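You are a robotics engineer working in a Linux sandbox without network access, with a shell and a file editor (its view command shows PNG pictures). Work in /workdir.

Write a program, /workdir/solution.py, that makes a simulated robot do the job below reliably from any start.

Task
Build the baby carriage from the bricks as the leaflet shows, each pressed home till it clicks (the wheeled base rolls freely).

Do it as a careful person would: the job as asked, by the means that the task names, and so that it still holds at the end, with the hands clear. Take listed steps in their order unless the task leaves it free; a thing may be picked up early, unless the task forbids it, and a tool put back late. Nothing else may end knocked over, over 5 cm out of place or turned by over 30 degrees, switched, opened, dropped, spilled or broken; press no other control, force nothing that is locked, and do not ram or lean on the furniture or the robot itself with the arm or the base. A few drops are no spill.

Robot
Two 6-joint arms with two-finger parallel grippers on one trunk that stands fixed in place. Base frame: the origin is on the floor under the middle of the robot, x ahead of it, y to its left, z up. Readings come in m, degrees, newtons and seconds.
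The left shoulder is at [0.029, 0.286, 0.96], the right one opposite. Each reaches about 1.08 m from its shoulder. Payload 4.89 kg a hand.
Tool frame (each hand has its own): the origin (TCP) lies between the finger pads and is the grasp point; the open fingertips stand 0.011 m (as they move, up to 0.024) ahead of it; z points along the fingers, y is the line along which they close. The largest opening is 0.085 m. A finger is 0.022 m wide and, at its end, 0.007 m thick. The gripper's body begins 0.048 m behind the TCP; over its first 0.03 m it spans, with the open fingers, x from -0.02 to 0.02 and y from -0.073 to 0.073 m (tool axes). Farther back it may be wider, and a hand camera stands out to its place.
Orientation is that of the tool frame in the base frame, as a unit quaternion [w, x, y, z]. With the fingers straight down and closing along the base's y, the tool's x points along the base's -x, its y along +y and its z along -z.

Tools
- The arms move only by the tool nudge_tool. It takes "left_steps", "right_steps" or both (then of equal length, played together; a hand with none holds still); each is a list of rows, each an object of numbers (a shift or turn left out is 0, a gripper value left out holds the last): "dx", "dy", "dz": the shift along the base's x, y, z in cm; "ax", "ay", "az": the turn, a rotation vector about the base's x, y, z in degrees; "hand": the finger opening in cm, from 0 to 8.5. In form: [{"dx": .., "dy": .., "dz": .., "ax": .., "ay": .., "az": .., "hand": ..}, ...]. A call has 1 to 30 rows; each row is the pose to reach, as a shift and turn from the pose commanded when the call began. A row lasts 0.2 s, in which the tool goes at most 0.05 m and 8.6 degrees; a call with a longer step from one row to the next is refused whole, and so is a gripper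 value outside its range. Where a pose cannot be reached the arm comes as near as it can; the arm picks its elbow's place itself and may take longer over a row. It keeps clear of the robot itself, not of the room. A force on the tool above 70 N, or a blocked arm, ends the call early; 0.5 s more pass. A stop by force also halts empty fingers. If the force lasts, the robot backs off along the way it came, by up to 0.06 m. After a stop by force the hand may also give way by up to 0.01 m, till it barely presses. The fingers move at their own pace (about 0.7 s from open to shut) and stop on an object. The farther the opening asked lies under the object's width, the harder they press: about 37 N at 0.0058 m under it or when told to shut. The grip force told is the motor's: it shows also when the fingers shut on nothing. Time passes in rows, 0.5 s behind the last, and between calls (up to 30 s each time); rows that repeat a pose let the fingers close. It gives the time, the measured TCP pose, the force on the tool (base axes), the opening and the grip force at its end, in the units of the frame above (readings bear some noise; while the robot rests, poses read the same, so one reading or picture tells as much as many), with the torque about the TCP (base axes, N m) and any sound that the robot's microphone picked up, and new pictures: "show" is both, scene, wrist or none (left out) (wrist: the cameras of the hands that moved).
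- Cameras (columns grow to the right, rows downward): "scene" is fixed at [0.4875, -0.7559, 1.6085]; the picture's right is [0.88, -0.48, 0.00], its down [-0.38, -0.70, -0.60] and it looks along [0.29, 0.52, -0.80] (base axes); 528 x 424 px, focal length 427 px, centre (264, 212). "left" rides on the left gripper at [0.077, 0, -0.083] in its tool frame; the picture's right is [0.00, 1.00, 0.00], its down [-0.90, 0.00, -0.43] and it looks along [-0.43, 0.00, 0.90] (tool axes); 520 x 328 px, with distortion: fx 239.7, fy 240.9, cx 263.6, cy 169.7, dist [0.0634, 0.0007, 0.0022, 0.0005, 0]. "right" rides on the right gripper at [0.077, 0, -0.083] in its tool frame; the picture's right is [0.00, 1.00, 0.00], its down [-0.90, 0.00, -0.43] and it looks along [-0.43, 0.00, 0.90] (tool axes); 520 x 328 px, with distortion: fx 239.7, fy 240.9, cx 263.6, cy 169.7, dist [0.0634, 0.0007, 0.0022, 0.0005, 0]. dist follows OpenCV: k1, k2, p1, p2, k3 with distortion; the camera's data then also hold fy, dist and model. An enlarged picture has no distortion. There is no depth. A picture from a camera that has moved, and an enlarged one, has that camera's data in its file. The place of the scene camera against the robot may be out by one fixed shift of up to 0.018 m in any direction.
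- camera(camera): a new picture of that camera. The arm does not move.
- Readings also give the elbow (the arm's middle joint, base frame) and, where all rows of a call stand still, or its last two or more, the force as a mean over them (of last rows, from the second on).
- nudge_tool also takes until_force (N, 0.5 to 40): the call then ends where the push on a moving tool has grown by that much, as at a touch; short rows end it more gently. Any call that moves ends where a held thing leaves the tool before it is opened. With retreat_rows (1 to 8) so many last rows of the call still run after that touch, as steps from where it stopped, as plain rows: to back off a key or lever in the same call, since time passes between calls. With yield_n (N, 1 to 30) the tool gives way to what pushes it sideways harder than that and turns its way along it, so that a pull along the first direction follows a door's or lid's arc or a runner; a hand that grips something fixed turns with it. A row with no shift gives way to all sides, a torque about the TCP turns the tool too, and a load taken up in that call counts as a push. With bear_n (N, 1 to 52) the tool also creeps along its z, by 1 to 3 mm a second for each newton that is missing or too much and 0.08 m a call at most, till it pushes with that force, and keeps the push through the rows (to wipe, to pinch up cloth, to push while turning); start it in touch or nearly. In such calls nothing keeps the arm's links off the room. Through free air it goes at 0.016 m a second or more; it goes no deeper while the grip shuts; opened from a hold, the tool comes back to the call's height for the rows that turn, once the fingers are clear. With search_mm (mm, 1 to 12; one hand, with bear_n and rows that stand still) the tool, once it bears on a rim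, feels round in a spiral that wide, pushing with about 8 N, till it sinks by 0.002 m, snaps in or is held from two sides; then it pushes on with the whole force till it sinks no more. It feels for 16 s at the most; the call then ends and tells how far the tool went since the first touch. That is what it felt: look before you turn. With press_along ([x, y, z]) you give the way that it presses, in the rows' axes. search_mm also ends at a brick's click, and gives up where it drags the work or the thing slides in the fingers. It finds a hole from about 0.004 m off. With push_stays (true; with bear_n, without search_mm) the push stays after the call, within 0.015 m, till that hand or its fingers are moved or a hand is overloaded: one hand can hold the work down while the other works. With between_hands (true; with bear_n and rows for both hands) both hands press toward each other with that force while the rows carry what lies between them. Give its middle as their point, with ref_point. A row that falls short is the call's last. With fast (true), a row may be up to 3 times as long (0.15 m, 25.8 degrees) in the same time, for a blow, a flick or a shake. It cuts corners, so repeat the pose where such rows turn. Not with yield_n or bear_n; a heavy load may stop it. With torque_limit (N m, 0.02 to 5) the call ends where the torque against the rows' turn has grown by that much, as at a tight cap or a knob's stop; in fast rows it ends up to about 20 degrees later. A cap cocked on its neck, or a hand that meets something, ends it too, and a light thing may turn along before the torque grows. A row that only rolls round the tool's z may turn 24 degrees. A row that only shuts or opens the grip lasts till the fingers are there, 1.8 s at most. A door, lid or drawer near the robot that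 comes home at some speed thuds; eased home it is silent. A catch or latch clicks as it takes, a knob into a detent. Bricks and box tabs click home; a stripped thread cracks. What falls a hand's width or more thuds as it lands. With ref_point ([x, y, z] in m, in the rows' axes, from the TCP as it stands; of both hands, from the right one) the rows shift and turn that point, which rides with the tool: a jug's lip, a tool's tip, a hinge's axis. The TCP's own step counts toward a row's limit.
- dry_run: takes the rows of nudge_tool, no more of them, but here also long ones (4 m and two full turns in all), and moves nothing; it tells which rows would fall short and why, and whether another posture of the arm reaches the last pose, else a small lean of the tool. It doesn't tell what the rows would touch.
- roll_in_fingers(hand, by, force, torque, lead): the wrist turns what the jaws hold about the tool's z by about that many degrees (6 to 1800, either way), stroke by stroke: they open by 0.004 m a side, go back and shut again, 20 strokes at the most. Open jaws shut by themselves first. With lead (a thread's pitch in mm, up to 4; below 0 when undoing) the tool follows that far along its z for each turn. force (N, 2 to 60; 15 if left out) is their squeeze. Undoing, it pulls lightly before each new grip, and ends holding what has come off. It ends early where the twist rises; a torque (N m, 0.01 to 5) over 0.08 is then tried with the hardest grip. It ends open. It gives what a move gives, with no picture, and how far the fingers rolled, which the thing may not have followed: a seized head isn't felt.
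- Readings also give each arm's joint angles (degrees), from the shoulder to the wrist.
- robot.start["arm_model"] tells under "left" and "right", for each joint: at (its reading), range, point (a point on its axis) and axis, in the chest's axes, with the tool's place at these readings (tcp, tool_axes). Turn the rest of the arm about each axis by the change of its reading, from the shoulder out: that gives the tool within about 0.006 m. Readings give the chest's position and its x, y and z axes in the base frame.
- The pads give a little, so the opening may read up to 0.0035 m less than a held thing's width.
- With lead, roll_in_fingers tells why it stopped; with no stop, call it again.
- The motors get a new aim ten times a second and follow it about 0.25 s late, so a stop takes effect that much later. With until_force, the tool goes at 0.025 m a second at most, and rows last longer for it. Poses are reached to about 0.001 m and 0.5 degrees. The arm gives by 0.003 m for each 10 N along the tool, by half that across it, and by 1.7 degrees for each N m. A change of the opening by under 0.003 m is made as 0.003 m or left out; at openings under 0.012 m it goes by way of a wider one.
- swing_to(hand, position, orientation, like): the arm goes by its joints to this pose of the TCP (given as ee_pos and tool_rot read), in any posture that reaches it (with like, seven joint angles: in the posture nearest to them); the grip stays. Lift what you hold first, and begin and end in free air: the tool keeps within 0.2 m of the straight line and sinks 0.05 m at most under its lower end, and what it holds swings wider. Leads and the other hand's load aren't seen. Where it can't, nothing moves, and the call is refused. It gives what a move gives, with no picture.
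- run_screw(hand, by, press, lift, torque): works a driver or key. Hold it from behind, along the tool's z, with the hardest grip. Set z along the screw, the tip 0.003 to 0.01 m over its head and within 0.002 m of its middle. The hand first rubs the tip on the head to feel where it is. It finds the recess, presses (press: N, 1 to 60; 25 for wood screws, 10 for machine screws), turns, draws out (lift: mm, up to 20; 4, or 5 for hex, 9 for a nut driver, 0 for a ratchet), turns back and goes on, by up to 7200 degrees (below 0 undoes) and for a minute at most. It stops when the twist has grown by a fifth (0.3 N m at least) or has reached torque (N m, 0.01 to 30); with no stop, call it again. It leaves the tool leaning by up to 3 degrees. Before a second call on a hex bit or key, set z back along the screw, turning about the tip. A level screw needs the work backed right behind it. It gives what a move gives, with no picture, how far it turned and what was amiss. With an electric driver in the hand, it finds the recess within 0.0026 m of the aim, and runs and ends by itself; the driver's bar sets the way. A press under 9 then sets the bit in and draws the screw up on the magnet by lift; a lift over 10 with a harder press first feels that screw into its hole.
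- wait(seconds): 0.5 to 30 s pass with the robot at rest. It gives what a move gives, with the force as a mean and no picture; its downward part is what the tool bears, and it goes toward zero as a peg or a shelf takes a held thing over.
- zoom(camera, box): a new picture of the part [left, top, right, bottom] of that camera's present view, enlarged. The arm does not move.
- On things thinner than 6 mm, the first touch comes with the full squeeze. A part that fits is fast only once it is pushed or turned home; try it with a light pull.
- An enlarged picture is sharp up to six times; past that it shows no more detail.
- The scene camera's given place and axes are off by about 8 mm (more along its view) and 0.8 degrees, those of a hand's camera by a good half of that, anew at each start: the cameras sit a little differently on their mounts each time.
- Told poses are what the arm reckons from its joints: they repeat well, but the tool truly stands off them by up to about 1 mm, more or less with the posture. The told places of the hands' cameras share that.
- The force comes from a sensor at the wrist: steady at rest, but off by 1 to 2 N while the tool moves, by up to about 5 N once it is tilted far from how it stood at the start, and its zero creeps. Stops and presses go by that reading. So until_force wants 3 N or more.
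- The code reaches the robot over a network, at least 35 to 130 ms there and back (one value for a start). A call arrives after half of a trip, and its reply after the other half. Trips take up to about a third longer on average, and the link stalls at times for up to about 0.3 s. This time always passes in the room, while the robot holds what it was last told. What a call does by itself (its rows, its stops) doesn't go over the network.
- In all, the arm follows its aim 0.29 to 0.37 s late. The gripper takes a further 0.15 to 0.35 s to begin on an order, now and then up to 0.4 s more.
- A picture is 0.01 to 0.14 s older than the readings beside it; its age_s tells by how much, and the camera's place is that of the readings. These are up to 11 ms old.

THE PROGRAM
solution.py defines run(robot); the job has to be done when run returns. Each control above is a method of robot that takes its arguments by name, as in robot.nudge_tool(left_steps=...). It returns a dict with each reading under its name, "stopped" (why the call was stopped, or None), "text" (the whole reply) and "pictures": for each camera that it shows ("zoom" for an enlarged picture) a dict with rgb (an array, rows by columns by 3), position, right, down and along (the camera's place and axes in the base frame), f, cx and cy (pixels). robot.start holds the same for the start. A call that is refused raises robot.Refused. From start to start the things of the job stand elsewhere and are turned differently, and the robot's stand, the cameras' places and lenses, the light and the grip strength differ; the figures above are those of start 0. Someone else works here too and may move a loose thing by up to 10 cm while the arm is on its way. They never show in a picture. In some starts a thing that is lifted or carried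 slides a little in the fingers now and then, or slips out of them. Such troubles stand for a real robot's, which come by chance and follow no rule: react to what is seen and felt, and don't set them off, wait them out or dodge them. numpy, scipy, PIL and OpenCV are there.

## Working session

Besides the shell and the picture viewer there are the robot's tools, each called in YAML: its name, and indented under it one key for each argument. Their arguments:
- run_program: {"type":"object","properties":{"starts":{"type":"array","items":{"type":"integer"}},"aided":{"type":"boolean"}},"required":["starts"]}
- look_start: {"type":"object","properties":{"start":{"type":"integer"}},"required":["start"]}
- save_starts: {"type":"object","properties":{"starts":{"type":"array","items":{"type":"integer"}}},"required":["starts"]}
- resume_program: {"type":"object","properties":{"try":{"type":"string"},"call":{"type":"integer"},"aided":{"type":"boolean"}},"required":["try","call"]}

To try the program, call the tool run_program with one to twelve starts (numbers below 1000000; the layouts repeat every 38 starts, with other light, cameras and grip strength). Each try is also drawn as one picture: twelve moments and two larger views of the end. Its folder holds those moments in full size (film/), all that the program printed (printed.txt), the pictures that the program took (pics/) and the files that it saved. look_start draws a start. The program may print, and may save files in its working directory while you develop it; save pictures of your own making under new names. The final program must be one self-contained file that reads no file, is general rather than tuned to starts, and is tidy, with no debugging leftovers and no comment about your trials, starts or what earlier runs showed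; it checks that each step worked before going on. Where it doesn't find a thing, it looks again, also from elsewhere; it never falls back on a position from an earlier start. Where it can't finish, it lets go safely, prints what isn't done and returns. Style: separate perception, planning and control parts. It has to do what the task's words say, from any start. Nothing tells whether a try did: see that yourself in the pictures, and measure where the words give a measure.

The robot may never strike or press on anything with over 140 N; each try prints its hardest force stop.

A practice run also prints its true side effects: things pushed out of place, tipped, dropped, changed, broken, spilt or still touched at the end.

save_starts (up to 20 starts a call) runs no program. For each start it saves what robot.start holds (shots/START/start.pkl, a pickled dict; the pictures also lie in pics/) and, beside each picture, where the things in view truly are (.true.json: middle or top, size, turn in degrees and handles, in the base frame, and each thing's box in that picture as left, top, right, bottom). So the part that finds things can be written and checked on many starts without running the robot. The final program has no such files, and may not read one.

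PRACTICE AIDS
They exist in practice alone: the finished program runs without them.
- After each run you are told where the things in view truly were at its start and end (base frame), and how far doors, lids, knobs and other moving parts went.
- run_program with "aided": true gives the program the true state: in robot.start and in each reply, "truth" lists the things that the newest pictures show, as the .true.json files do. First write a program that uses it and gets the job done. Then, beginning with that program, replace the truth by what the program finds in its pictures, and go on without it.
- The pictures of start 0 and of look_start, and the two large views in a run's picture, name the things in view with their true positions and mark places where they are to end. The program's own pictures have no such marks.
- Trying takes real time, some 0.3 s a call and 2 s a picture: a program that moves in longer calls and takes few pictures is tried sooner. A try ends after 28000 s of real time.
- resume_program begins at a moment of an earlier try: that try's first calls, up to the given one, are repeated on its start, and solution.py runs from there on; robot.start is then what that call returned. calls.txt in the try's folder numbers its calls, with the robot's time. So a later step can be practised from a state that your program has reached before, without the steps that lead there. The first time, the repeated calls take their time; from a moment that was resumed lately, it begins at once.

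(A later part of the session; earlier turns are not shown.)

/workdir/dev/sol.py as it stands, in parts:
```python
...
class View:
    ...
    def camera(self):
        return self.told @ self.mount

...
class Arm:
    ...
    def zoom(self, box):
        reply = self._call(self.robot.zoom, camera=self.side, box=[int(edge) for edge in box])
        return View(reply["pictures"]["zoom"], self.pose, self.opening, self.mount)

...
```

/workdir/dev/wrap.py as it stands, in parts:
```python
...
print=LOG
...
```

View /workdir/dev/v.png

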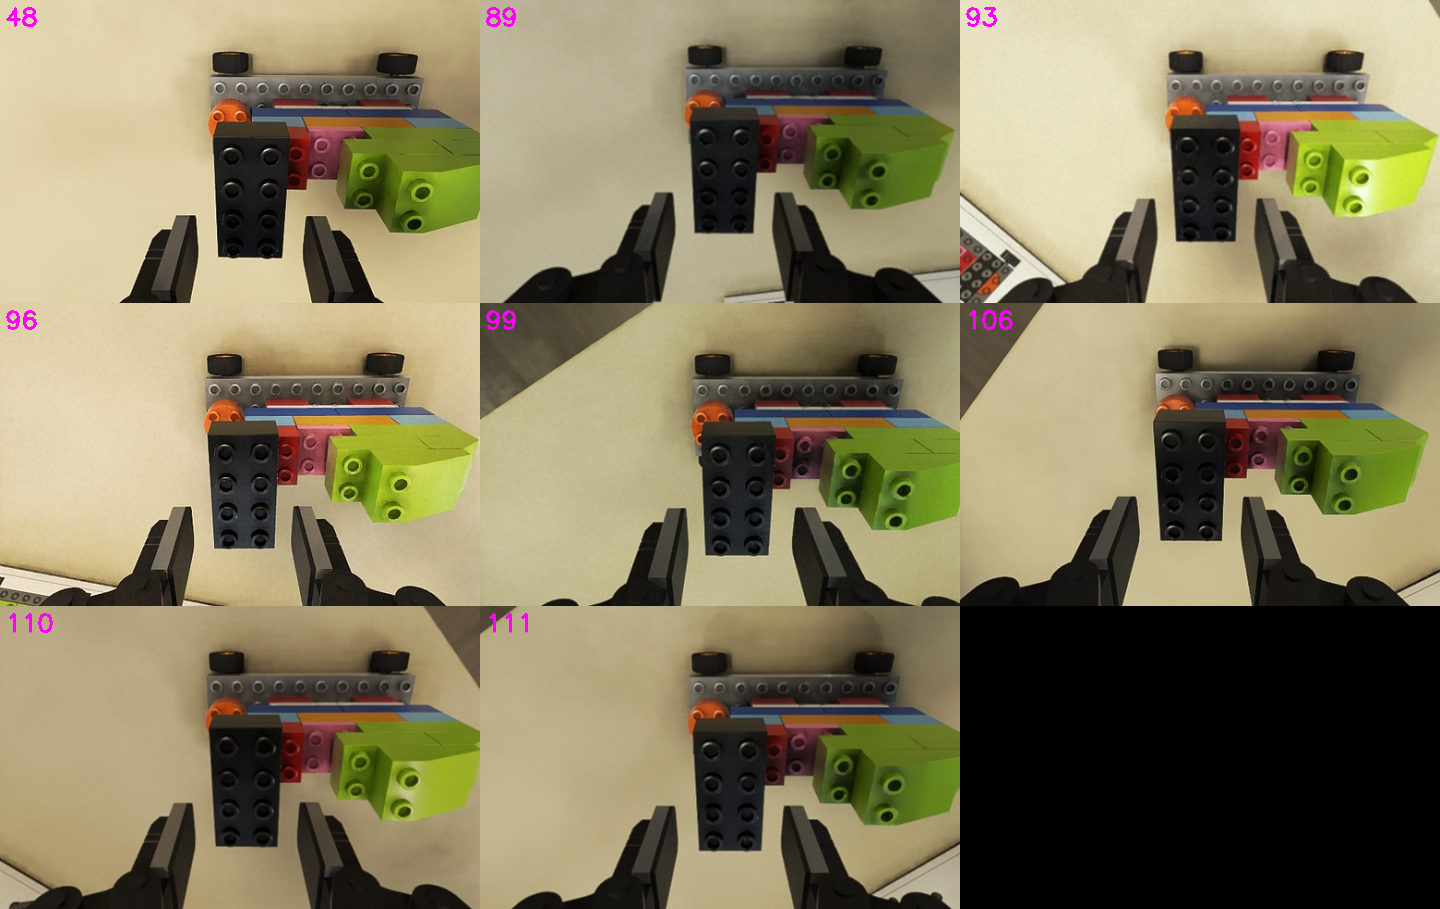

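View /workdir/runs/035_start93/film.png

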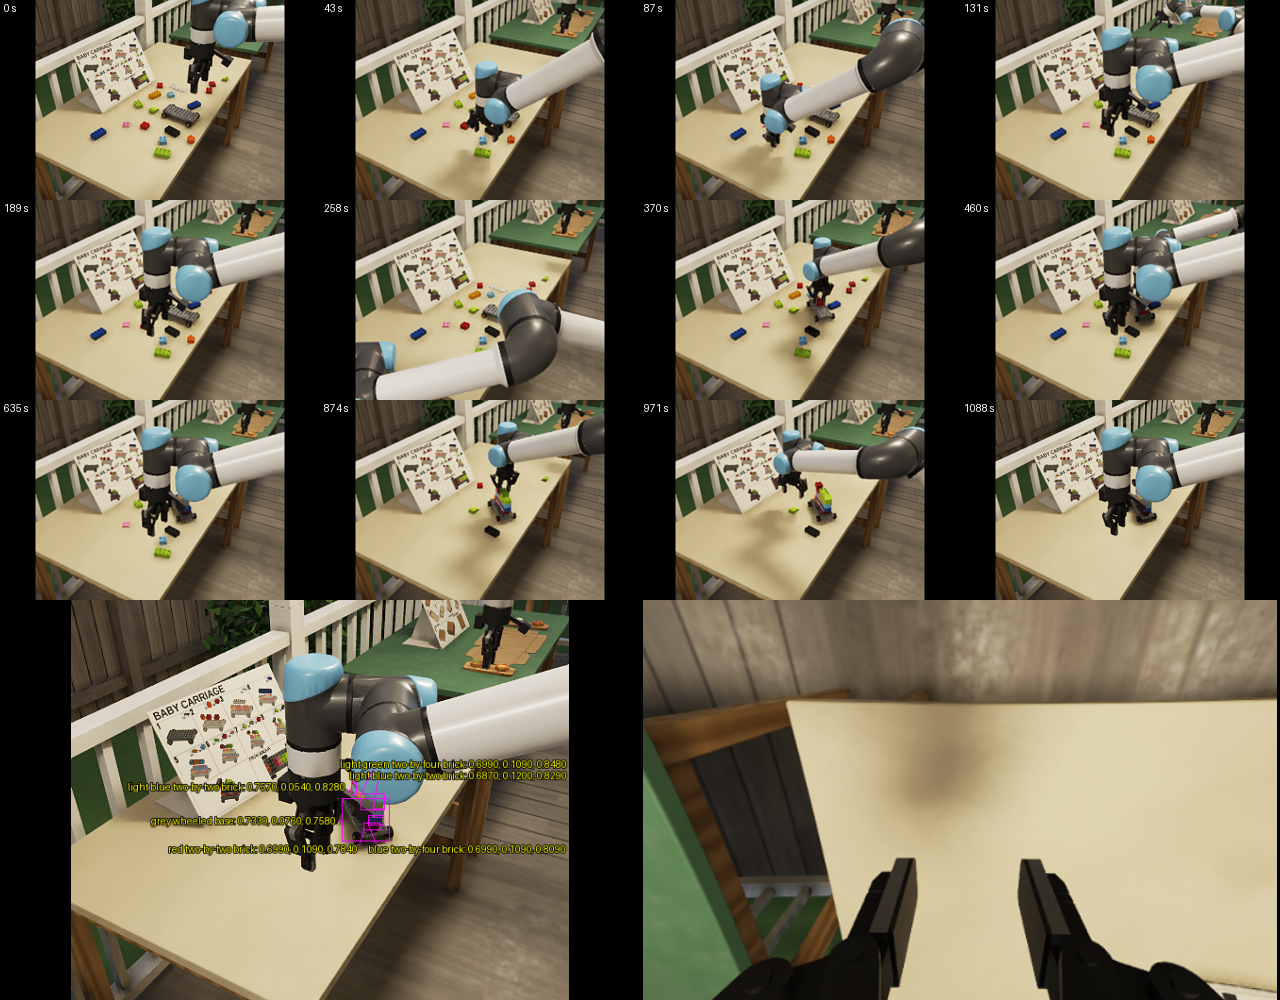

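```bash
cd /workdir && sed -n 400,425p runs/027_start104/moves.txt | cut -c1-200; grep -n "press\|offset" runs/027_start104/log.txt | tail -8; echo; sed -n 125,150p runs/032_start125/moves.txt | cut -c1-200; grep -n "press\|offset" runs/032_start125/log.txt | head -8; grep -n "pop" runs/0[01]*/moves.txt runs/02[0-2]*/moves.txt | cut -c1-190
```

```text
 850.5 #517 r 1 [0.   0.   0.   0.   0.   0.   4.55]  [0.8769, -0.1033, 0.8452] F [-0.1, 0.3, -0.2] w 0.0454 0.2 
 851.6 #518 r 2 [-0.05 -0.08 -4.    0.   -0.    0.02]  [0.8768, -0.1044, 0.8059] F [0.1, -0.2, 0.0] w 0.0454 0.1 
 853.8 #519 r 2 [-0.   0.  -3.5 -0.   0.   0. ] {'until_force': 6.0} [0.8766, -0.1041, 0.7702] F [-0.3, 0.2, 0.2] w 0.0454 0.2 
 855.8 #520 r 1 [0. 0. 0. 0. 0. 0. 0.]  [0.8767, -0.1041, 0.7704] F [0.0, 0.1, 0.4] w 0.032 43.2 
 856.7 #521 r 1 [0. 0. 0. 0. 0. 0. 0.]  [0.8767, -0.1041, 0.7704] F [0.1, 0.0, 0.8] w 0.032 43.7 
 857.8 #522 r 2 [0. 0. 4. 0. 0. 0.]  [0.8767, -0.104, 0.8103] F [-0.3, 0.4, -1.0] w 0.032 43.7 
 863.0 #523 r 22 [ -13.4     1.81    9.56    0.      0.   -150.46]  [0.7431, -0.0856, 0.9059] F [0.4, 0.1, -0.5] w 0.032 43.8 
 864.3 #524 r 3 [ -1.83   0.25   1.3    0.    -0.   -20.52]  [0.7245, -0.083, 0.9189] F [0.3, 0.3, -0.5] w 0.032 43.6 
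 866.9 #526 r 2 [2.03 3.31 0.   0.14 0.79 0.79]  [0.7445, -0.0504, 0.9187] F [0.0, 0.0, -0.5] w 0.0317 44.0 
 868.7 #527 r 1 [ 0.    0.   -2.54  0.    0.   -0.  ] {'until_force': 5.0} [0.7447, -0.0502, 0.8933] F [0.5, 0.4, 0.0] w 0.0317 44.3 
 870.1 #529 r 1 [-0.06 -0.02 -0.2  -0.58 -0.23 -0.44]  [0.7448, -0.05, 0.8916] F [0.0, 0.4, 0.2] w 0.0317 44.2 
 871.1 #530 r 1 [-0.02 -0.02 -0.   -0.    0.    0.  ]  [0.7445, -0.051, 0.8915] F [0.1, 0.1, -0.1] w 0.0317 43.4 
 872.0 #531 r 1 [-0.01  0.03  0.   -0.   -0.    0.  ]  [0.744, -0.0499, 0.8915] F [-0.3, 0.3, -0.4] w 0.0317 44.0 
 872.9 #532 r 1 [ 0.02 -0.02  0.    0.   -0.   -0.  ]  [0.7441, -0.0501, 0.8915] F [0.1, 0.5, -0.3] w 0.0317 43.9 
 875.4 #533 r 14 [ 0.   0.  -2.6 -0.   0.   0. ] {'until_force': 22.0} [0.745, -0.0497, 0.8883] F [-0.5, 0.2, -1.3] w 0.0317 43.9 ['heard: click', 'stopped in row 10 (right hand): the force on the too
 876.8 #534 r 1 [0.   0.   0.   0.   0.   0.   4.17]  [0.7441, -0.0506, 0.8893] F [0.0, 0.1, -0.6] w 0.0425 0.0 ['heard: pop']
 877.9 #535 r 2 [ 0.   0.   3.5 -0.   0.   0. ]  [0.7441, -0.0504, 0.9237] F [0.1, -0.2, -1.0] w 0.0425 0.1 
 882.6 #537 r 18 [-12.41 -44.96   7.67   0.85   0.11 120.06]  [0.6203, -0.5003, 1.0013] F [0.0, -0.1, -0.3] w 0.0425 0.0 
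 886.5 #538 l 16 [ 10.68 -11.95 -15.47   0.    -0.   108.4    8.5 ]  [0.7268, 0.3809, 0.8451] F [-0.9, -0.1, -0.2] w 0.0853 0.0 
 888.6 #540 l 1 [0.   0.   0.   0.   0.   0.   4.55]  [0.7268, 0.3809, 0.8452] F [-0.9, -0.1, -0.1] w 0.0461 0.1 
 889.7 #541 l 2 [-0.02 -0.05 -4.   -0.   -0.    0.2 ]  [0.7268, 0.3801, 0.8049] F [-1.1, -0.2, -0.1] w 0.0461 0.0 
 891.8 #542 l 2 [ 0.   0.  -3.5 -0.   0.  -0. ] {'until_force': 6.0} [0.7271, 0.3803, 0.77] F [-1.0, -0.5, -0.2] w 0.0461 0.0 
 893.4 #543 l 1 [0. 0. 0. 0. 0. 0. 0.]  [0.727, 0.3803, 0.7701] F [-0.9, -0.7, 0.4] w 0.0317 44.0 
 894.3 #544 l 1 [0. 0. 0. 0. 0. 0. 0.]  [0.727, 0.3803, 0.7701] F [-0.7, -0.4, 0.0] w 0.0317 43.8 
 895.4 #545 l 2 [0. 0. 4. 0. 0. 0.]  [0.7267, 0.3803, 0.8102] F [-0.9, -0.6, -0.3] w 0.0317 43.7 
 898.8 #546 l 13 [  7.51 -33.25  12.78   0.     0.   -49.32]  [0.802, 0.0472, 0.938] F [-0.5, -0.5, -0.8] w 0.0317 44.1 
17: 641.1 #390 v92   press l pink 2x2 plate 23.6 OK [ 0.19  0.4   5.25  0.26 -0.36  0.05] low [ 0.05  0.29 -0.54] stop True
18: 670.7 #408 v96   press l red 2x2 brick 23.6 OK [-0.08 -0.11  5.04 -0.14  0.33 -0.01] low [ 0.28 -0.18 -0.66] stop True
20: 730.5 #445 v102   press l green 2x4 brick 34.0 OK [-0.48  0.01  5.72  0.   -0.18  0.09] low [ 0.27 -0.35  0.14] stop True
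22: 781.7 #477 v108   press l green 2x3 brick 23.6 OK [-0.11 -0.13  5.77 -0.2   0.4  -0.02] low [-0.77  0.13 -0.03] stop True
23: 822.4 #497 v112   press r green 2x2 slope 23.6 OK [ 0.08 -0.19  5.05 -0.22 -0.23 -0.09] low [ 1.26 -0.   -1.34] stop True
25: 875.4 #533 v118   press r red 2x2 brick 22.0 OK [-0.06 -0.29  5.33 -0.09 -0.2   0.48] low [-0.92  0.44  2.12] stop True
26: 909.5 #553 v122   press l green 2x3 slope 30.4 OK [-0.06 -0.09  4.93  0.01 -0.48  0.16] low [-0.07 -0.56 -1.27] stop True
27: 944.7 #574 v126   press l black 2x4 brick 23.6 OK [ 0.19  0.01  5.76 -0.01  0.31  0.05] low [-0.32  0.37 -0.03] stop True

 281.0 #177 r 1 [ 0.03  0.03 -0.01 -0.   -0.    0.  ]  [0.7288, 0.0539, 0.8211] F [0.3, -0.5, -0.6] w 0.0316 21.9 
 281.9 #178 r 1 [ 0.   -0.02 -0.01  0.    0.    0.  ]  [0.7288, 0.0539, 0.8211] F [0.4, -0.6, -0.4] w 0.0316 21.9 
 283.1 #180 r 1 [-0.06 -0.03 -0.   -0.05  0.13 -0.04]  [0.7287, 0.053, 0.8211] F [0.2, -0.2, -0.1] w 0.0316 21.7 
 284.0 #181 r 1 [ 0.01  0.02 -0.01  0.   -0.   -0.  ]  [0.7287, 0.0529, 0.821] F [0.0, -0.7, -0.4] w 0.0316 21.7 
 284.9 #182 r 1 [ 0.01  0.02 -0.    0.    0.    0.  ]  [0.7287, 0.0529, 0.821] F [-0.2, -0.3, -0.1] w 0.0316 21.5 
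 285.8 #183 r 1 [ 0.01  0.02 -0.    0.    0.    0.  ]  [0.7289, 0.0537, 0.821] F [0.0, -0.6, -0.4] w 0.0316 21.8 
 286.7 #184 r 1 [-0.   -0.02 -0.    0.    0.    0.  ]  [0.7288, 0.0537, 0.8209] F [-0.1, -0.6, -0.4] w 0.0316 22.0 
 287.9 #186 r 1 [-0.03 -0.07 -0.   -0.09 -0.01  0.06]  [0.7285, 0.0529, 0.8207] F [0.5, -0.6, -0.1] w 0.0316 21.8 
 288.8 #187 r 1 [ 0.01  0.02  0.    0.    0.   -0.  ]  [0.7285, 0.053, 0.8207] F [0.5, -0.5, -0.4] w 0.0316 22.2 
 289.7 #188 r 1 [ 0.01  0.01  0.   -0.    0.    0.  ]  [0.7285, 0.0529, 0.8207] F [0.7, -0.5, -0.3] w 0.0316 21.6 
 290.6 #189 r 1 [ 0.01  0.02  0.   -0.   -0.   -0.  ]  [0.7285, 0.053, 0.8207] F [0.5, -0.3, -0.1] w 0.0316 22.0 
 291.5 #190 r 1 [ 0.01  0.01  0.    0.   -0.   -0.  ]  [0.7285, 0.0529, 0.8207] F [0.5, -0.8, -0.2] w 0.0316 21.9 
 292.7 #192 r 1 [-0.05 -0.05 -0.03  0.13 -0.12  0.01]  [0.7287, 0.053, 0.8199] F [1.1, -0.6, -0.2] w 0.0316 21.5 
 293.6 #193 r 1 [-0.    0.01  0.03  0.   -0.   -0.  ]  [0.7285, 0.053, 0.8209] F [1.0, -0.1, -0.4] w 0.0316 21.4 
 294.5 #194 r 1 [ 0.01  0.02 -0.02  0.    0.    0.  ]  [0.7285, 0.0529, 0.821] F [0.7, -0.2, -0.6] w 0.0316 21.1 
 295.4 #195 r 1 [ 0.01  0.02 -0.02  0.    0.    0.  ]  [0.7287, 0.0531, 0.8198] F [0.6, -0.3, -0.3] w 0.0316 21.7 
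 296.3 #196 r 1 [0.   0.01 0.04 0.   0.   0.  ]  [0.7289, 0.0539, 0.821] F [0.5, -0.8, -0.6] w 0.0316 22.0 
 298.2 #197 r 6 [ 0.  0. -1.  0.  0.  0.]  [0.7289, 0.0544, 0.8184] F [-1.4, 0.1, 14.4] w 0.0316 21.7 ['heard: pop, click']
 299.1 #198 r 1 [0.   0.   0.75 0.   0.   0.  ]  [0.7289, 0.0536, 0.8186] F [-0.2, -0.4, 2.5] w 0.0316 22.2 
 300.4 #199 r 1 [0.   0.   0.   0.   0.   0.   4.16]  [0.7287, 0.0538, 0.8178] F [0.5, -1.1, -0.3] w 0.042 0.0 
 301.5 #200 r 2 [0.  0.  3.5 0.  0.  0. ]  [0.7286, 0.0539, 0.853] F [0.4, -1.2, -0.6] w 0.042 0.0 
 305.1 #202 r 13 [ -9.64 -37.35  -0.86  -0.18  -0.48   9.28   8.5 ]  [0.6319, -0.3201, 0.8442] F [1.1, -0.7, 0.2] w 0.0852 0.1 
 306.8 #204 r 1 [0.   0.   0.   0.   0.   0.   4.55]  [0.6318, -0.3199, 0.8442] F [0.9, -0.2, 0.0] w 0.0451 0.2 
 307.9 #205 r 2 [-0.02  0.07 -4.    0.    0.    0.03]  [0.6314, -0.3185, 0.8048] F [0.2, -1.1, 0.6] w 0.0451 0.1 
 310.0 #206 r 2 [ 0.  -0.  -3.5 -0.   0.   0. ] {'until_force': 6.0} [0.6317, -0.3187, 0.7696] F [0.7, -0.3, 0.5] w 0.0451 0.0 
 312.2 #207 r 1 [0. 0. 0. 0. 0. 0. 0.]  [0.6317, -0.3187, 0.7697] F [1.2, -0.5, 0.7] w 0.0316 21.7 
2: 187.2 #108 v38   press l orange round brick 23.6 OK [ 0.25  0.35  5.28 -0.04 -0.01 -0.05] low [ 0.44 -0.23 -0.91] stop False
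3: 218.2 #128 v42   press r red 2x2 brick 23.6 OK [-0.2  -0.3   5.18 -0.15 -0.19  0.36] low [-0.22 -0.51  0.18] stop False
4: 247.9 #151 v46   press r red 2x2 brick 23.6 OK [ 0.41 -0.19  6.24  0.05  0.35  0.  ] low [-0.05 -0.48  0.06] stop False
5: 299.1 #198 v54   press r white 2x6 plate 34.0 OK [-0.61 -0.15  5.82 -0.29 -0.41  0.49] low [-0.62  0.11  3.42] stop False
6: 329.9 #219 v58   press r blue 2x4 brick 30.4 OK [-0.01 -0.18  6.12  0.1   0.11  0.15] low [-0.14  0.05  0.42] stop False
8: 408.7 #283 v68   press l blue 2x4 brick 30.4 OK [ 0.22 -0.24  6.22 -0.02 -0.06 -0.22] low [-0.57  0.07 -9.88] stop False
9: 439.1 #306 v72   press l yellow 2x4 brick 34.0 OK [ 0.33 -0.21  5.9  -0.25  0.1  -0.09] low [-0.03  0.28 -1.4 ] stop False
10: 471.5 #329 v76   press l light blue 2x2 brick 23.6 OK [-0.16  0.28  5.49 -0.19 -0.2  -0.46] low [-0.22  0.08 -0.51] stop False
runs/015_start13/moves.txt:140: 261.9 #183 r 1 [-0.04 -0.02 -0.86  0.03  0.59  0.19]  [0.7728, 0.0432, 0.8006] F [-2.7, 2.3, 28.8] w 0.0315 27.9 ['heard: click, pop']
runs/017_start48/moves.txt:281: 587.6 #366 l 10 [ 12.74   0.27 -14.03  -0.38  -0.27 -45.43]  [0.8774, 0.039, 0.8232] F [-14.9, -6.2, 31.4] w 0.0316 38.0 ['heard: click, pop, click']
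runs/020_start66/moves.txt:175: 431.4 #238 r 5 [-0.25 -4.   -4.62 -0.04  0.07  0.37]  [0.8436, -0.1994, 0.7996] F [-0.6, 0.2, 29.4] w 0.0313 30.1 ['heard: pop']
runs/020_start66/moves.txt:185: 451.2 #252 r 12 [13.76  0.06 -4.57 -0.04  0.18 61.69]  [0.8824, -0.1592, 0.7996] F [-0.9, -0.2, 26.5] w 0.0313 30.0 ['heard: pop, click, pop']
runs/020_start66/moves.txt:193: 462.3 #263 r 2 [ 0.  0.  3.  0. -0. -0.]  [0.884, -0.1988, 0.8284] F [-0.2, -0.5, -1.0] w 0.0313 29.2 ['heard: pop']
runs/020_start66/moves.txt:194: 463.8 #264 r 4 [-1.1  -0.19 11.66 -0.41  1.36 -2.67]  [0.8725, -0.2013, 0.9447] F [-0.6, -0.3, -0.7] w 0.0313 30.0 ['heard: pop']
runs/020_start66/moves.txt:197: 470.5 #269 r 2 [ 0.  0.  3. -0. -0. -0.]  [0.7402, -0.1601, 0.8287] F [-0.4, -0.2, -1.5] w 0.0313 30.1 ['heard: pop']
runs/020_start66/moves.txt:204: 484.4 #278 r 6 [ 3.83  4.02 -4.55 -0.02  0.02  0.06]  [0.8815, -0.1591, 0.7997] F [-0.6, -0.6, 26.2] w 0.0313 30.3 ['heard: pop']
runs/020_start66/moves.txt:206: 486.9 #281 r 2 [ 0.  0.  3.  0. -0.  0.]  [0.88, -0.1597, 0.8285] F [0.0, -0.5, -1.3] w 0.0313 30.0 ['heard: pop']
runs/020_start66/moves.txt:207: 488.5 #282 r 4 [-0.69 -0.14 11.65 -0.57  1.45  2.67]  [0.8731, -0.1613, 0.9445] F [-0.2, -0.1, -1.4] w 0.0313 30.2 ['heard: pop']
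runs/020_start66/moves.txt:208: 494.7 #284 r 12 [-13.22   0.12 -16.22  -0.29  -1.74 -61.82]  [0.742, -0.1603, 0.7994] F [-6.6, -4.9, 31.7] w 0.0313 30.3 ['heard: pop, click']
runs/020_start66/moves.txt:210: 497.1 #287 r 2 [ 0.  0.  3. -0. -0.  0.]  [0.7407, -0.1599, 0.8285] F [-0.6, -0.5, -1.3] w 0.0313 29.8 ['heard: pop']
runs/020_start66/moves.txt:211: 500.2 #288 r 12 [13.9   0.04 -4.61 -0.1   0.02 61.39]  [0.882, -0.1595, 0.7996] F [-0.7, -0.1, 27.0] w 0.0313 29.7 ['heard: pop, pop, click']
runs/020_start66/moves.txt:213: 502.7 #291 r 2 [ 0.  0.  3.  0. -0. -0.]  [0.8834, -0.1595, 0.8288] F [-0.4, -0.4, -1.5] w 0.0313 30.1 ['heard: pop, pop']
runs/020_start66/moves.txt:214: 504.4 #292 r 5 [-4.33 -0.02 -4.63  0.07 -0.28  0.21]  [0.8414, -0.159, 0.7995] F [-0.3, -1.0, 29.1] w 0.0313 29.8 ['heard: pop, click']
runs/020_start66/moves.txt:216: 507.0 #295 r 2 [ 0.  0.  3.  0. -0. -0.]  [0.8433, -0.1593, 0.8287] F [-0.4, -0.3, -1.8] w 0.0313 29.7 ['heard: pop']
runs/020_start66/moves.txt:220: 512.9 #300 r 4 [-0.99 -0.2  11.67 -0.44  1.81 -3.01]  [0.873, -0.2005, 0.9446] F [-0.1, 0.4, -1.8] w 0.0313 30.2 ['heard: pop']
runs/020_start66/moves.txt:223: 519.5 #305 r 2 [ 0.  0.  3. -0. -0. -0.]  [0.7406, -0.1602, 0.8283] F [-0.5, -0.2, -1.4] w 0.0313 29.9 ['heard: pop']
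runs/020_start66/moves.txt:226: 525.0 #309 r 2 [ 0.  0.  3.  0. -0. -0.]  [0.8808, -0.1994, 0.829] F [-0.3, -0.3, -1.2] w 0.0313 30.1 ['heard: pop']
runs/020_start66/moves.txt:229: 529.3 #313 r 2 [ 0.  0.  3.  0. -0. -0.]  [0.8437, -0.1998, 0.829] F [0.1, -0.3, -1.5] w 0.0313 30.1 ['heard: pop']
runs/020_start66/moves.txt:231: 533.4 #316 r 2 [ 0.02  0.01 -3.07  0.1  -0.09 -0.02] {'until_force': 6.0} [0.8802, -0.2382, 0.7997] F [-2.1, 1.2, 2.5] w 0.0313 29.7 ['heard: pop', 'stopped i
runs/022_start39/moves.txt:1337:3814.5 #2351 r 1 [0. 0. 0. 0. 0. 0. 0.]  [0.7065, -0.1352, 0.8646] F [-0.1, -1.3, -0.4] w 0.0319 39.7 ['heard: pop']
runs/022_start39/moves.txt:1680:4886.1 #3044 r 1 [0. 0. 0. 0. 0. 0. 0.]  [0.7309, -0.2247, 0.8644] F [0.6, -2.6, 0.4] w 0.0315 40.0 ['heard: pop']
```

```bash
cd /workdir && tail -8 runs/035_start93/calls.txt | cut -c1-200; awk '$1>925' runs/027_start104/moves.txt | grep heard | cut -c1-200; grep heard runs/032_start125/moves.txt | cut -c1-170; cat > solution.py <<'EOF'
def run(robot):
    def show(tag, r):
        print(tag, r["t"], r["left_ee_pos"], r["left_contact_force"], r["left_gripper_width"], r.get("heard"), r["stopped"])
    show("start", robot.start)
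    show("down", robot.nudge_tool(left_steps=[{"dz": -1.7}, {"dz": -3.5}]))
    show("shut", robot.nudge_tool(left_steps=[{"hand": 0}]))
    for i in range(8):
        show("pull", robot.nudge_tool(left_steps=[{"dz": 0.1}, {"dz": 0.2}]))
    robot.zoom(camera="left", box=[80, 52, 440, 279])
    robot.camera(camera="scene")
EOF
```

```text
733 1077.5 s nudge_tool
734 1078.8 s nudge_tool
735 1080.0 s nudge_tool
736 1080.9 s nudge_tool
737 1082.2 s nudge_tool
738 1083.3 s nudge_tool
739 1083.3 s zoom
740 1087.7 s nudge_tool
 944.7 #574 l 14 [ 0.    0.   -2.75 -0.   -0.    0.  ] {'until_force': 23.6} [0.743, -0.0576, 0.9046] F [-0.3, -0.6, 0.9] w 0.0317 43.5 ['heard: click, click', 'stopped in row 12 (left hand): the forc
 186.3 #107 l 3 [ 0.   0.  -0.4  0.   0.   0. ]  [0.6912, -0.0105, 0.8021] F [-3.4, 2.8, 16.5] w 0.0316 22.2 ['heard: click']
 217.3 #127 r 6 [ 0.  0. -1. -0.  0.  0.]  [0.7129, 0.0278, 0.8016] F [-2.2, 0.0, 9.1] w 0.0316 22.1 ['heard: click']
 247.0 #150 r 6 [ 0.  0. -1.  0. -0. -0.]  [0.7427, 0.0779, 0.8018] F [0.2, -0.5, 7.5] w 0.0316 21.6 ['heard: click']
 298.2 #197 r 6 [ 0.  0. -1.  0.  0.  0.]  [0.7289, 0.0544, 0.8184] F [-1.4, 0.1, 14.4] w 0.0316 21.7 ['heard: pop, click']
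 329.0 #218 r 3 [ 0.   0.  -0.4  0.   0.   0. ]  [0.7125, 0.0268, 0.8281] F [-1.0, -0.2, 16.8] w 0.0316 21.8 ['heard: click']
 407.8 #282 l 3 [ 0.   0.  -0.4  0.   0.   0. ]  [0.7402, 0.073, 0.8181] F [-4.5, 3.6, 23.3] w 0.0316 21.5 ['heard: click']
 438.2 #305 l 3 [ 0.   0.  -0.4  0.   0.   0. ]  [0.7255, 0.0484, 0.8452] F [-2.3, 2.4, 24.9] w 0.0316 21.7 ['heard: click, click']
 470.6 #328 l 3 [ 0.   0.  -0.4 -0.   0.   0. ]  [0.7011, 0.0088, 0.8464] F [-4.2, 2.8, 16.5] w 0.0316 21.5 ['heard: click']
 505.4 #350 r 3 [ 0.   0.  -0.4  0.  -0.  -0. ]  [0.7472, 0.086, 0.8459] F [-0.6, 0.8, 13.5] w 0.0316 21.7 ['heard: click']
 538.6 #371 l 3 [ 0.   0.  -0.4 -0.   0.   0. ]  [0.7182, 0.0366, 0.8604] F [-3.9, 2.6, 15.7] w 0.0316 21.6 ['heard: click']
 569.2 #392 l 3 [ 0.   0.  -0.4 -0.   0.   0. ]  [0.7022, 0.01, 0.8656] F [-2.9, 1.9, 16.0] w 0.0316 21.5 ['heard: click']
 600.2 #414 l 3 [ 0.   0.  -0.4  0.   0.   0. ]  [0.7412, 0.0749, 0.8652] F [-5.3, 4.0, 23.8] w 0.0316 22.1 ['heard: click']
 631.0 #434 l 3 [ 0.   0.  -0.4  0.  -0.  -0. ]  [0.731, 0.0582, 0.8849] F [-3.2, 1.8, 15.5] w 0.0316 22.0 ['heard: click']
 667.8 #456 r 3 [ 0.   0.  -0.4  0.  -0.   0. ]  [0.7495, 0.0893, 0.8846] F [-0.6, -0.5, 15.7] w 0.0316 21.4 ['heard: click']
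 699.3 #480 r 6 [ 0.  0. -1.  0.  0.  0.]  [0.6953, 0.0002, 0.8837] F [-0.2, 0.4, 6.2] w 0.0316 21.9 ['heard: click']
 737.6 #503 r 3 [ 0.   0.  -0.4  0.  -0.  -0. ]  [0.7365, 0.0679, 0.9042] F [-0.9, 0.6, 14.0] w 0.0316 21.9 ['heard: click']
 775.1 #528 l 6 [ 0.  0. -1.  0.  0.  0.]  [0.6939, -0.0023, 0.9042] F [-2.2, 1.7, 9.3] w 0.0316 21.7 ['heard: click']
```

resume_program:
  try: "035_start93"
  call: 738
  aided: true

```text
start 93: the program ran to its end; ended at 1094 s after 12 calls; force stops 0; side effects: pram is still touched; picture: runs/036_start93/film.png
truly, at the start (base frame, m): grey wheeled base middle [0.719, 0.12, 0.758], turned -4.0 degrees; red two-by-two brick middle [0.692, -0.237, 0.752], turned 129.0 degrees; red two-by-two brick middle [0.945, -0.085, 0.752], turned -151.0 degrees; orange round brick middle [0.606, 0.25, 0.752], turned -20.0 degrees; white two-by-six building plate middle [0.846, -0.115, 0.745], turned -10.0 degrees; blue two-by-four brick middle [0.976, 0.409, 0.752], turned -101.0 degrees; blue two-by-four brick middle [0.698, 0.005, 0.752], turned -115.0 degrees; light blue two-by-two brick middle [0.708, 0.312, 0.752], turned -55.0 degrees; yellow two-by-four brick middle [0.92, 0.016, 0.752], turned -109.0 degrees; light blue two-by-two brick middle [0.846, -0.026, 0.752], turned -128.0 degrees; pink two-by-two building plate middle [0.912, 0.29, 0.745], turned -62.0 degrees; red two-by-two brick middle [0.827, 0.263, 0.752], turned -93.0 degrees; light green two-by-four brick middle [0.673, 0.377, 0.752], turned -165.0 degrees; red two-by-two brick middle [0.683, -0.162, 0.752], turned 108.0 degrees; light green two-by-three brick middle [0.949, 0.132, 0.752], turned 146.0 degrees; light green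 two-by-two sloped brick middle [0.65, -0.332, 0.752], turned -7.0 degrees
truly, at the end (base frame, m): grey wheeled base middle [0.745, 0.065, 0.768], turned -44.0 degrees; red two-by-two brick middle [0.758, 0.052, 0.861], turned 46.0 degrees; red two-by-two brick middle [0.768, 0.042, 0.883], turned 136.0 degrees; orange round brick middle [0.788, 0.023, 0.803], turned -44.0 degrees; white two-by-six building plate middle [0.729, 0.08, 0.803], turned 136.0 degrees; blue two-by-four brick middle [0.705, 0.103, 0.811], turned -44.0 degrees; blue two-by-four brick middle [0.751, 0.059, 0.821], turned 136.0 degrees; light blue two-by-two brick middle [0.76, 0.05, 0.842], turned -134.0 degrees; yellow two-by-four brick middle [0.726, 0.083, 0.835], turned -44.0 degrees; light blue two-by-two brick middle [0.692, 0.116, 0.828], turned -44.0 degrees; pink two-by-two building plate middle [0.736, 0.073, 0.85], turned -134.0 degrees; red two-by-two brick middle [0.754, 0.056, 0.796], turned -134.0 degrees; light green two-by-four brick middle [0.701, 0.107, 0.849], turned -44.0 degrees; red two-by-two brick middle [0.708, 0.1, 0.786], turned -134.0 degrees; light green two-by-three brick middle [0.716, 0.093, 0.872], turned -44.0 degrees; light green two-by-two sloped brick middle [0.687, 0.12, 0.866], turned 136.0 degrees
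start 1083.3 [0.7676, 0.0413, 0.9398] [-0.2, -0.7, -0.1] 0.0412 None None
down 1084.3 [0.7679, 0.0411, 0.904] [-0.5, -0.8, 0.6] 0.0412 None None
shut 1085.6 [0.768, 0.0411, 0.9041] [-0.2, -0.7, 0.8] 0.0316 None None
pull 1086.7 [0.768, 0.0413, 0.9056] [0.1, -1.6, -1.3] 0.0316 None None
pull 1087.8 [0.768, 0.0412, 0.9078] [-0.4, -1.2, -1.7] 0.0316 pop None
pull 1088.8 [0.7684, 0.0412, 0.9098] [-0.1, -0.8, -2.3] 0.0316 None None
pull 1089.9 [0.7683, 0.0413, 0.9121] [-0.7, -0.7, -2.0] 0.0316 None None
pull 1091.0 [0.7679, 0.0409, 0.9141] [0.5, -0.9, -2.4] 0.0316 None None
pull 1092.1 [0.7679, 0.0409, 0.9163] [0.0, -1.2, -1.9] 0.0316 None None
pull 1093.2 [0.7681, 0.0409, 0.918] [0.1, -0.6, -2.4] 0.0316 None None
pull 1094.2 [0.7682, 0.041, 0.9202] [-0.6, 0.3, -2.1] 0.0316 None None
```

```bash
cd /workdir && python3 - <<'EOF'
import glob,re
for d in sorted(glob.glob('runs/02[3-7]_*')+glob.glob('runs/03[245]_*')):
    try: L=open(d+'/moves.txt').read().split('\n'); log=open(d+'/log.txt').read()
    except: continue
    h=[(l.split()[0],re.search(r"heard: ([a-z, ]+)",l)[1]) for l in L if 'heard' in l]
    c=sum(x.count('click') for _,x in h); p=sum(x.count('pop') for _,x in h)
    b=re.search(r'built (\d+)',log)
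    print(d[5:],'built',b and b[1],'clicks',c,'pops',p,[x for x in h if x[1] not in('click','thud')])
EOF
```

```text
023_start109 built 0 clicks 0 pops 0 []
023_start78 built 0 clicks 0 pops 0 []
023_start79 built 0 clicks 0 pops 0 []
024_start80 built 0 clicks 0 pops 0 []
024_start81 built 2 clicks 2 pops 0 []
024_start82 built 0 clicks 0 pops 0 []
024_start83 built 2 clicks 2 pops 0 []
024_start84 built 0 clicks 0 pops 0 []
024_start85 built 2 clicks 2 pops 0 []
025_start80 built 2 clicks 2 pops 0 []
025_start82 built 2 clicks 2 pops 0 []
025_start85 built 2 clicks 2 pops 0 []
025_start86 built 2 clicks 2 pops 0 []
026_start87 built 17 clicks 17 pops 0 []
026_start88 built 17 clicks 17 pops 0 []
026_start89 built 17 clicks 17 pops 0 []
026_start90 built 17 clicks 17 pops 0 []
026_start91 built 17 clicks 17 pops 0 []
026_start92 built 17 clicks 17 pops 0 []
026_start93 built 17 clicks 17 pops 0 []
026_start94 built 17 clicks 17 pops 0 []
026_start95 built 17 clicks 17 pops 0 []
026_start96 built 17 clicks 17 pops 0 []
026_start97 built 17 clicks 17 pops 0 []
026_start98 built 17 clicks 17 pops 0 []
027_start100 built 17 clicks 17 pops 0 []
027_start101 built 17 clicks 17 pops 0 []
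027_start102 built 17 clicks 17 pops 0 []
027_start103 built 17 clicks 17 pops 0 []
027_start104 built 17 clicks 18 pops 1 [('876.8', 'pop'), ('944.7', 'click, click')]
027_start105 built 17 clicks 17 pops 0 []
027_start106 built 17 clicks 17 pops 0 []
027_start107 built 17 clicks 17 pops 0 []
027_start108 built 17 clicks 17 pops 0 []
027_start110 built 17 clicks 17 pops 0 []
027_start111 built 17 clicks 17 pops 0 []
027_start99 built 17 clicks 17 pops 0 []
032_start107 built 17 clicks 17 pops 0 []
032_start120 built 17 clicks 17 pops 0 []
032_start124 built 13 clicks 13 pops 0 []
032_start125 built 17 clicks 18 pops 1 [('298.2', 'pop, click'), ('438.2', 'click, click')]
032_start126 built 17 clicks 17 pops 0 []
032_start97 built 17 clicks 17 pops 0 []
034_start10 built 17 clicks 17 pops 0 []
034_start124 built 17 clicks 17 pops 0 []
034_start48 built 17 clicks 17 pops 0 []
034_start86 built 17 clicks 17 pops 0 []
035_start106 built 17 clicks 17 pops 0 []
035_start110 built 17 clicks 17 pops 0 []
035_start111 built 17 clicks 17 pops 0 []
035_start48 built 17 clicks 17 pops 0 []
035_start89 built 17 clicks 17 pops 0 []
035_start93 built 17 clicks 17 pops 1 [('1082.2', 'pop')]
035_start96 built 17 clicks 17 pops 0 []
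035_start99 built 17 clicks 17 pops 0 []
```

```bash
cd /workdir && sed -n 160,187p src/b_model.py; grep -n "def hand_boxes" -B3 -A25 src/*.py | cut -d- -f3- ; grep -n "def fingertip" -A6 src/*.py; grep -n "def carriage_boxes" -A6 src/*.py; grep -n "def clearance" -A22 src/*.py;  cat > solution.py <<'EOF'
import numpy as np
def run(robot):
    def show(tag, r):
        print(tag, r["t"], r["left_ee_pos"], r["left_contact_force"], r["left_gripper_width"], r.get("heard"), r["stopped"])
        return r
    show("start", robot.start)
    a = np.radians(136)
    show("in", robot.nudge_tool(left_steps=[{"dx": 0.7 * np.cos(a), "dy": 0.7 * np.sin(a)}]))
    show("shut", robot.nudge_tool(left_steps=[{"hand": 0}]))
    show("down", robot.nudge_tool(left_steps=[{"dz": -0.1 * (i + 1)} for i in range(30)], until_force=4))
    for i in range(7):
        r = show("press", robot.nudge_tool(left_steps=[{"dz": -0.2}, {"dz": -0.4}]))
        if r["left_contact_force"][2] > 38: break
    show("up", robot.nudge_tool(left_steps=[{"dz": 2}, {"dz": 4}]))
    show("open", robot.nudge_tool(left_steps=[{"hand": 8}]))
    z = robot.zoom(camera="left", box=[80, 52, 440, 279])
    print(z.keys())
EOF
```

```text
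SLOPE_3 = Kind("green 2x3 slope", "green", 3, form="slope")
BLACK = Kind("black 2x4 brick", "black", 4)


@dataclass(frozen=True)
class Slot:
    """Where the leaflet puts a part: its middle lies `column` studs from the handle's end of the base."""
    step: int
    kind: Kind
    column: float
    bricks_below: int
    plates_below: int
    yaw: float = 0.0

    @property
    def inward(self):
        """How far toward the carriage's middle the part is pressed, so that the push falls on its support."""
        return 4 * MM if abs(self.column - 5) > 2.2 else 0.0

    def abuts(self, other):
        level = (self.bricks_below, self.plates_below) == (other.bricks_below, other.plates_below)
        return level and abs(self.column - other.column) * PITCH < (self.kind.length + other.kind.length) / 2 + 2 * MM

    @property
    def pose(self):
        height = DECK_HEIGHT + self.bricks_below * BRICK_HEIGHT + self.plates_below * PLATE_HEIGHT
        return level_pose((self.column - 5) * PITCH, 0, height, self.yaw)



@functools.lru_cache(64)
src/b_model.py:254:def hand_boxes(opening):
    """The hand in the tool frame: the two pads first, then fingers, knuckles, body, camera and wrist."""
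    inner, tip = opening / 2 / MM, fingertip(opening) / MM
    pairs = [((-11, inner, tip - 38), (11, inner + 7.5, tip)),
             ((-9, inner + 7, tip - 40), (9, inner + 13.5, tip - 5)),
             ((-15, inner - 2, tip - 58), (15, inner + 35, tip - 37)),
             ((-20, 0, -95), (20, min(76, inner + 49), tip - 58))]
    spans = [((low[0], side * low[1], low[2]), (high[0], side * high[1], high[2]))
             for low, high in pairs for side in (1, -1)]
    spans += [((-56, -42, -150), (40, 42, -82)), ((40, -18, -120), (100, 18, -82)),
              ((-60, -60, -300), (60, 60, -150))]
    return [Box.between(np.array(low) * MM, np.array(high) * MM) for low, high in spans]

src/b_model.py:248:def fingertip(opening):
src/b_model.py-249-    """How far the fingertips stand ahead of the grasp point."""
src/b_model.py-250-    return float(np.interp(opening / MM, (20, 32, 45, 55, 70, 85), (24.2, 23.8, 22.1, 19.9, 16.4, 11.1))) * MM
src/b_model.py-251-
src/b_model.py-252-
src/b_model.py-253-@functools.lru_cache(64)
src/b_model.py-254-def hand_boxes(opening):
--
src/f_plan.py:401:def fingertip_poses(part):
src/f_plan.py-402-    """Each arm's tool poses in which its shut fingers touch the top of the part, the most upright first."""
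src/f_plan.py-403-    top = part.corners[part.corners[:, 2] > part.corners[:, 2].max() - 1.5 * MM].mean(0)
src/f_plan.py-404-    for tilt, turn, side in itertools.product((0, 15, 30, 40), (0, 30, -30, 60, -60, 90, -90), SIDES):
src/f_plan.py-405-        tool = tool_pose(top, arm_plane(side, top)[0] + turn, tilt)
src/f_plan.py-406-        yield side, backed_off(shifted(tool, -11 * MM * np.sign(tilt) * tool[:3, 0]), fingertip(0))
src/f_plan.py-407-
src/b_model.py:219:def carriage_boxes(base, slots):
src/b_model.py-220-    return [box.moved(base) for box in BASE.boxes] + [slot.kind.boxes[0].moved(base @ slot.pose) for slot in slots]
src/b_model.py-221-
src/b_model.py-222-
src/b_model.py-223-# The leaflet is a card on a wedge.  Its frame is at the middle of its foot, with x pointing behind it.
src/b_model.py-224-CARD_WIDTH, CARD_HEIGHT, CARD_MARGIN = 0.42, 0.297, 8.4 * MM
src/b_model.py-225-CARD = make_pose((0, 0, 2 * MM), (0, 30, 0))
src/a_head.py:133:def clearance(first, second):
src/a_head.py-134-    return float(box_gaps(first, second).min()) if first and second else np.inf
src/a_head.py-135-
src/a_head.py-136-
src/a_head.py-137-def lowest(boxes):
src/a_head.py-138-    return min(box.corners()[:, 2].min() for box in boxes)
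src/a_head.py-139-
src/a_head.py-140-
src/a_head.py-141-def moved_planes(pose, planes):
src/a_head.py-142-    normals = planes[:, :3] @ pose[:3, :3].T
src/a_head.py-143-    return np.c_[normals, planes[:, 3] + normals @ pose[:3, 3]]
src/a_head.py-144-
src/a_head.py-145-
src/a_head.py-146-def hidden(points, eye, solids):
src/a_head.py-147-    """Which points have one of the convex solids between them and the eye."""
src/a_head.py-148-    covered = np.zeros(len(points), bool)
src/a_head.py-149-    for planes in solids:
src/a_head.py-150-        at_point = points @ planes[:, :3].T - planes[:, 3] + 0.2 * MM
src/a_head.py-151-        at_eye = planes[:, :3] @ eye - planes[:, 3] + 0.2 * MM
src/a_head.py-152-        crossing = at_point / (at_point - at_eye + 1e-12)
src/a_head.py-153-        enter = np.where(at_point > 0, np.where(at_eye > 0, 2.0, crossing), 0.0).max(1)
src/a_head.py-154-        leave = np.where((at_point <= 0) & (at_eye > 0), crossing, 1.0).min(1)
src/a_head.py-155-        covered |= enter < leave
```

resume_program:
  try: "035_start93"
  call: 738
  aided: true

```text
start 93: the program ran to its end; ended at 1100 s after 12 calls; force stops 0; side effects: none; picture: runs/037_start93/film.png
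truly, at the start (base frame, m): grey wheeled base middle [0.719, 0.12, 0.758], turned -4.0 degrees; red two-by-two brick middle [0.692, -0.237, 0.752], turned 129.0 degrees; red two-by-two brick middle [0.945, -0.085, 0.752], turned -151.0 degrees; orange round brick middle [0.606, 0.25, 0.752], turned -20.0 degrees; white two-by-six building plate middle [0.846, -0.115, 0.745], turned -10.0 degrees; blue two-by-four brick middle [0.976, 0.409, 0.752], turned -101.0 degrees; blue two-by-four brick middle [0.698, 0.005, 0.752], turned -115.0 degrees; light blue two-by-two brick middle [0.708, 0.312, 0.752], turned -55.0 degrees; yellow two-by-four brick middle [0.92, 0.016, 0.752], turned -109.0 degrees; light blue two-by-two brick middle [0.846, -0.026, 0.752], turned -128.0 degrees; pink two-by-two building plate middle [0.912, 0.29, 0.745], turned -62.0 degrees; red two-by-two brick middle [0.827, 0.263, 0.752], turned -93.0 degrees; light green two-by-four brick middle [0.673, 0.377, 0.752], turned -165.0 degrees; red two-by-two brick middle [0.683, -0.162, 0.752], turned 108.0 degrees; light green two-by-three brick middle [0.949, 0.132, 0.752], turned 146.0 degrees; light green two-by-two sloped brick middle [0.65, -0.332, 0.752], turned -7.0 degrees
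truly, at the end (base frame, m): grey wheeled base middle [0.733, 0.076, 0.758], turned -44.0 degrees; red two-by-two brick middle [0.756, 0.054, 0.848], turned 46.0 degrees; red two-by-two brick middle [0.768, 0.043, 0.867], turned 136.0 degrees; orange round brick middle [0.779, 0.032, 0.784], turned -44.0 degrees; white two-by-six building plate middle [0.722, 0.088, 0.797], turned 136.0 degrees; blue two-by-four brick middle [0.698, 0.11, 0.809], turned -44.0 degrees; blue two-by-four brick middle [0.745, 0.065, 0.809], turned 136.0 degrees; light blue two-by-two brick middle [0.756, 0.054, 0.828], turned -134.0 degrees; yellow two-by-four brick middle [0.722, 0.087, 0.829], turned -44.0 degrees; light blue two-by-two brick middle [0.687, 0.121, 0.829], turned -44.0 degrees; pink two-by-two building plate middle [0.733, 0.076, 0.841], turned -134.0 degrees; red two-by-two brick middle [0.745, 0.065, 0.784], turned -134.0 degrees; light green two-by-four brick middle [0.698, 0.11, 0.848], turned -44.0 degrees; red two-by-two brick middle [0.698, 0.11, 0.784], turned -134.0 degrees; light green two-by-three brick middle [0.716, 0.093, 0.867], turned -44.0 degrees; light green two-by-two sloped brick middle [0.687, 0.121, 0.867], turned 136.0 degrees
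start 1083.3 [0.7676, 0.0413, 0.9398] [-0.2, -0.7, -0.1] 0.0412 None None
in 1084.1 [0.7625, 0.0458, 0.9391] [-0.5, -0.9, 0.4] 0.0412 None None
shut 1085.6 [0.7625, 0.0458, 0.9392] [-0.5, -1.0, 0.2] 0.0 None None
down 1090.5 [0.763, 0.0458, 0.9224] [-0.3, -0.7, 0.7] 0.0 None stopped in row 22 (left hand): the force on the tool changed by as much as was asked; the commanded pose now lies on the row's line, as far along as the tool got
press 1091.5 [0.7633, 0.0456, 0.9223] [-0.5, -1.2, 7.3] 0.0 None None
press 1092.6 [0.7633, 0.0454, 0.9221] [-1.1, -1.4, 14.4] 0.0 click None
press 1093.7 [0.7634, 0.0454, 0.922] [-1.5, -2.0, 21.9] 0.0 None None
press 1094.8 [0.7637, 0.0452, 0.9221] [-1.5, -1.9, 27.6] 0.0 None None
press 1095.9 [0.7637, 0.0451, 0.9219] [-0.7, -2.1, 34.5] 0.0 None None
press 1097.0 [0.7639, 0.0449, 0.9218] [-1.0, -2.3, 41.4] 0.0 None None
up 1098.0 [0.7626, 0.046, 0.9376] [0.3, -0.4, -0.2] 0.0 None None
open 1099.9 [0.7626, 0.0459, 0.9378] [-0.2, -0.6, 0.2] 0.0801 None None
dict_keys(['stopped', 'text', '1.47 times; it has an f, cx and cy of its own', 'truth', 'pictures'])
```

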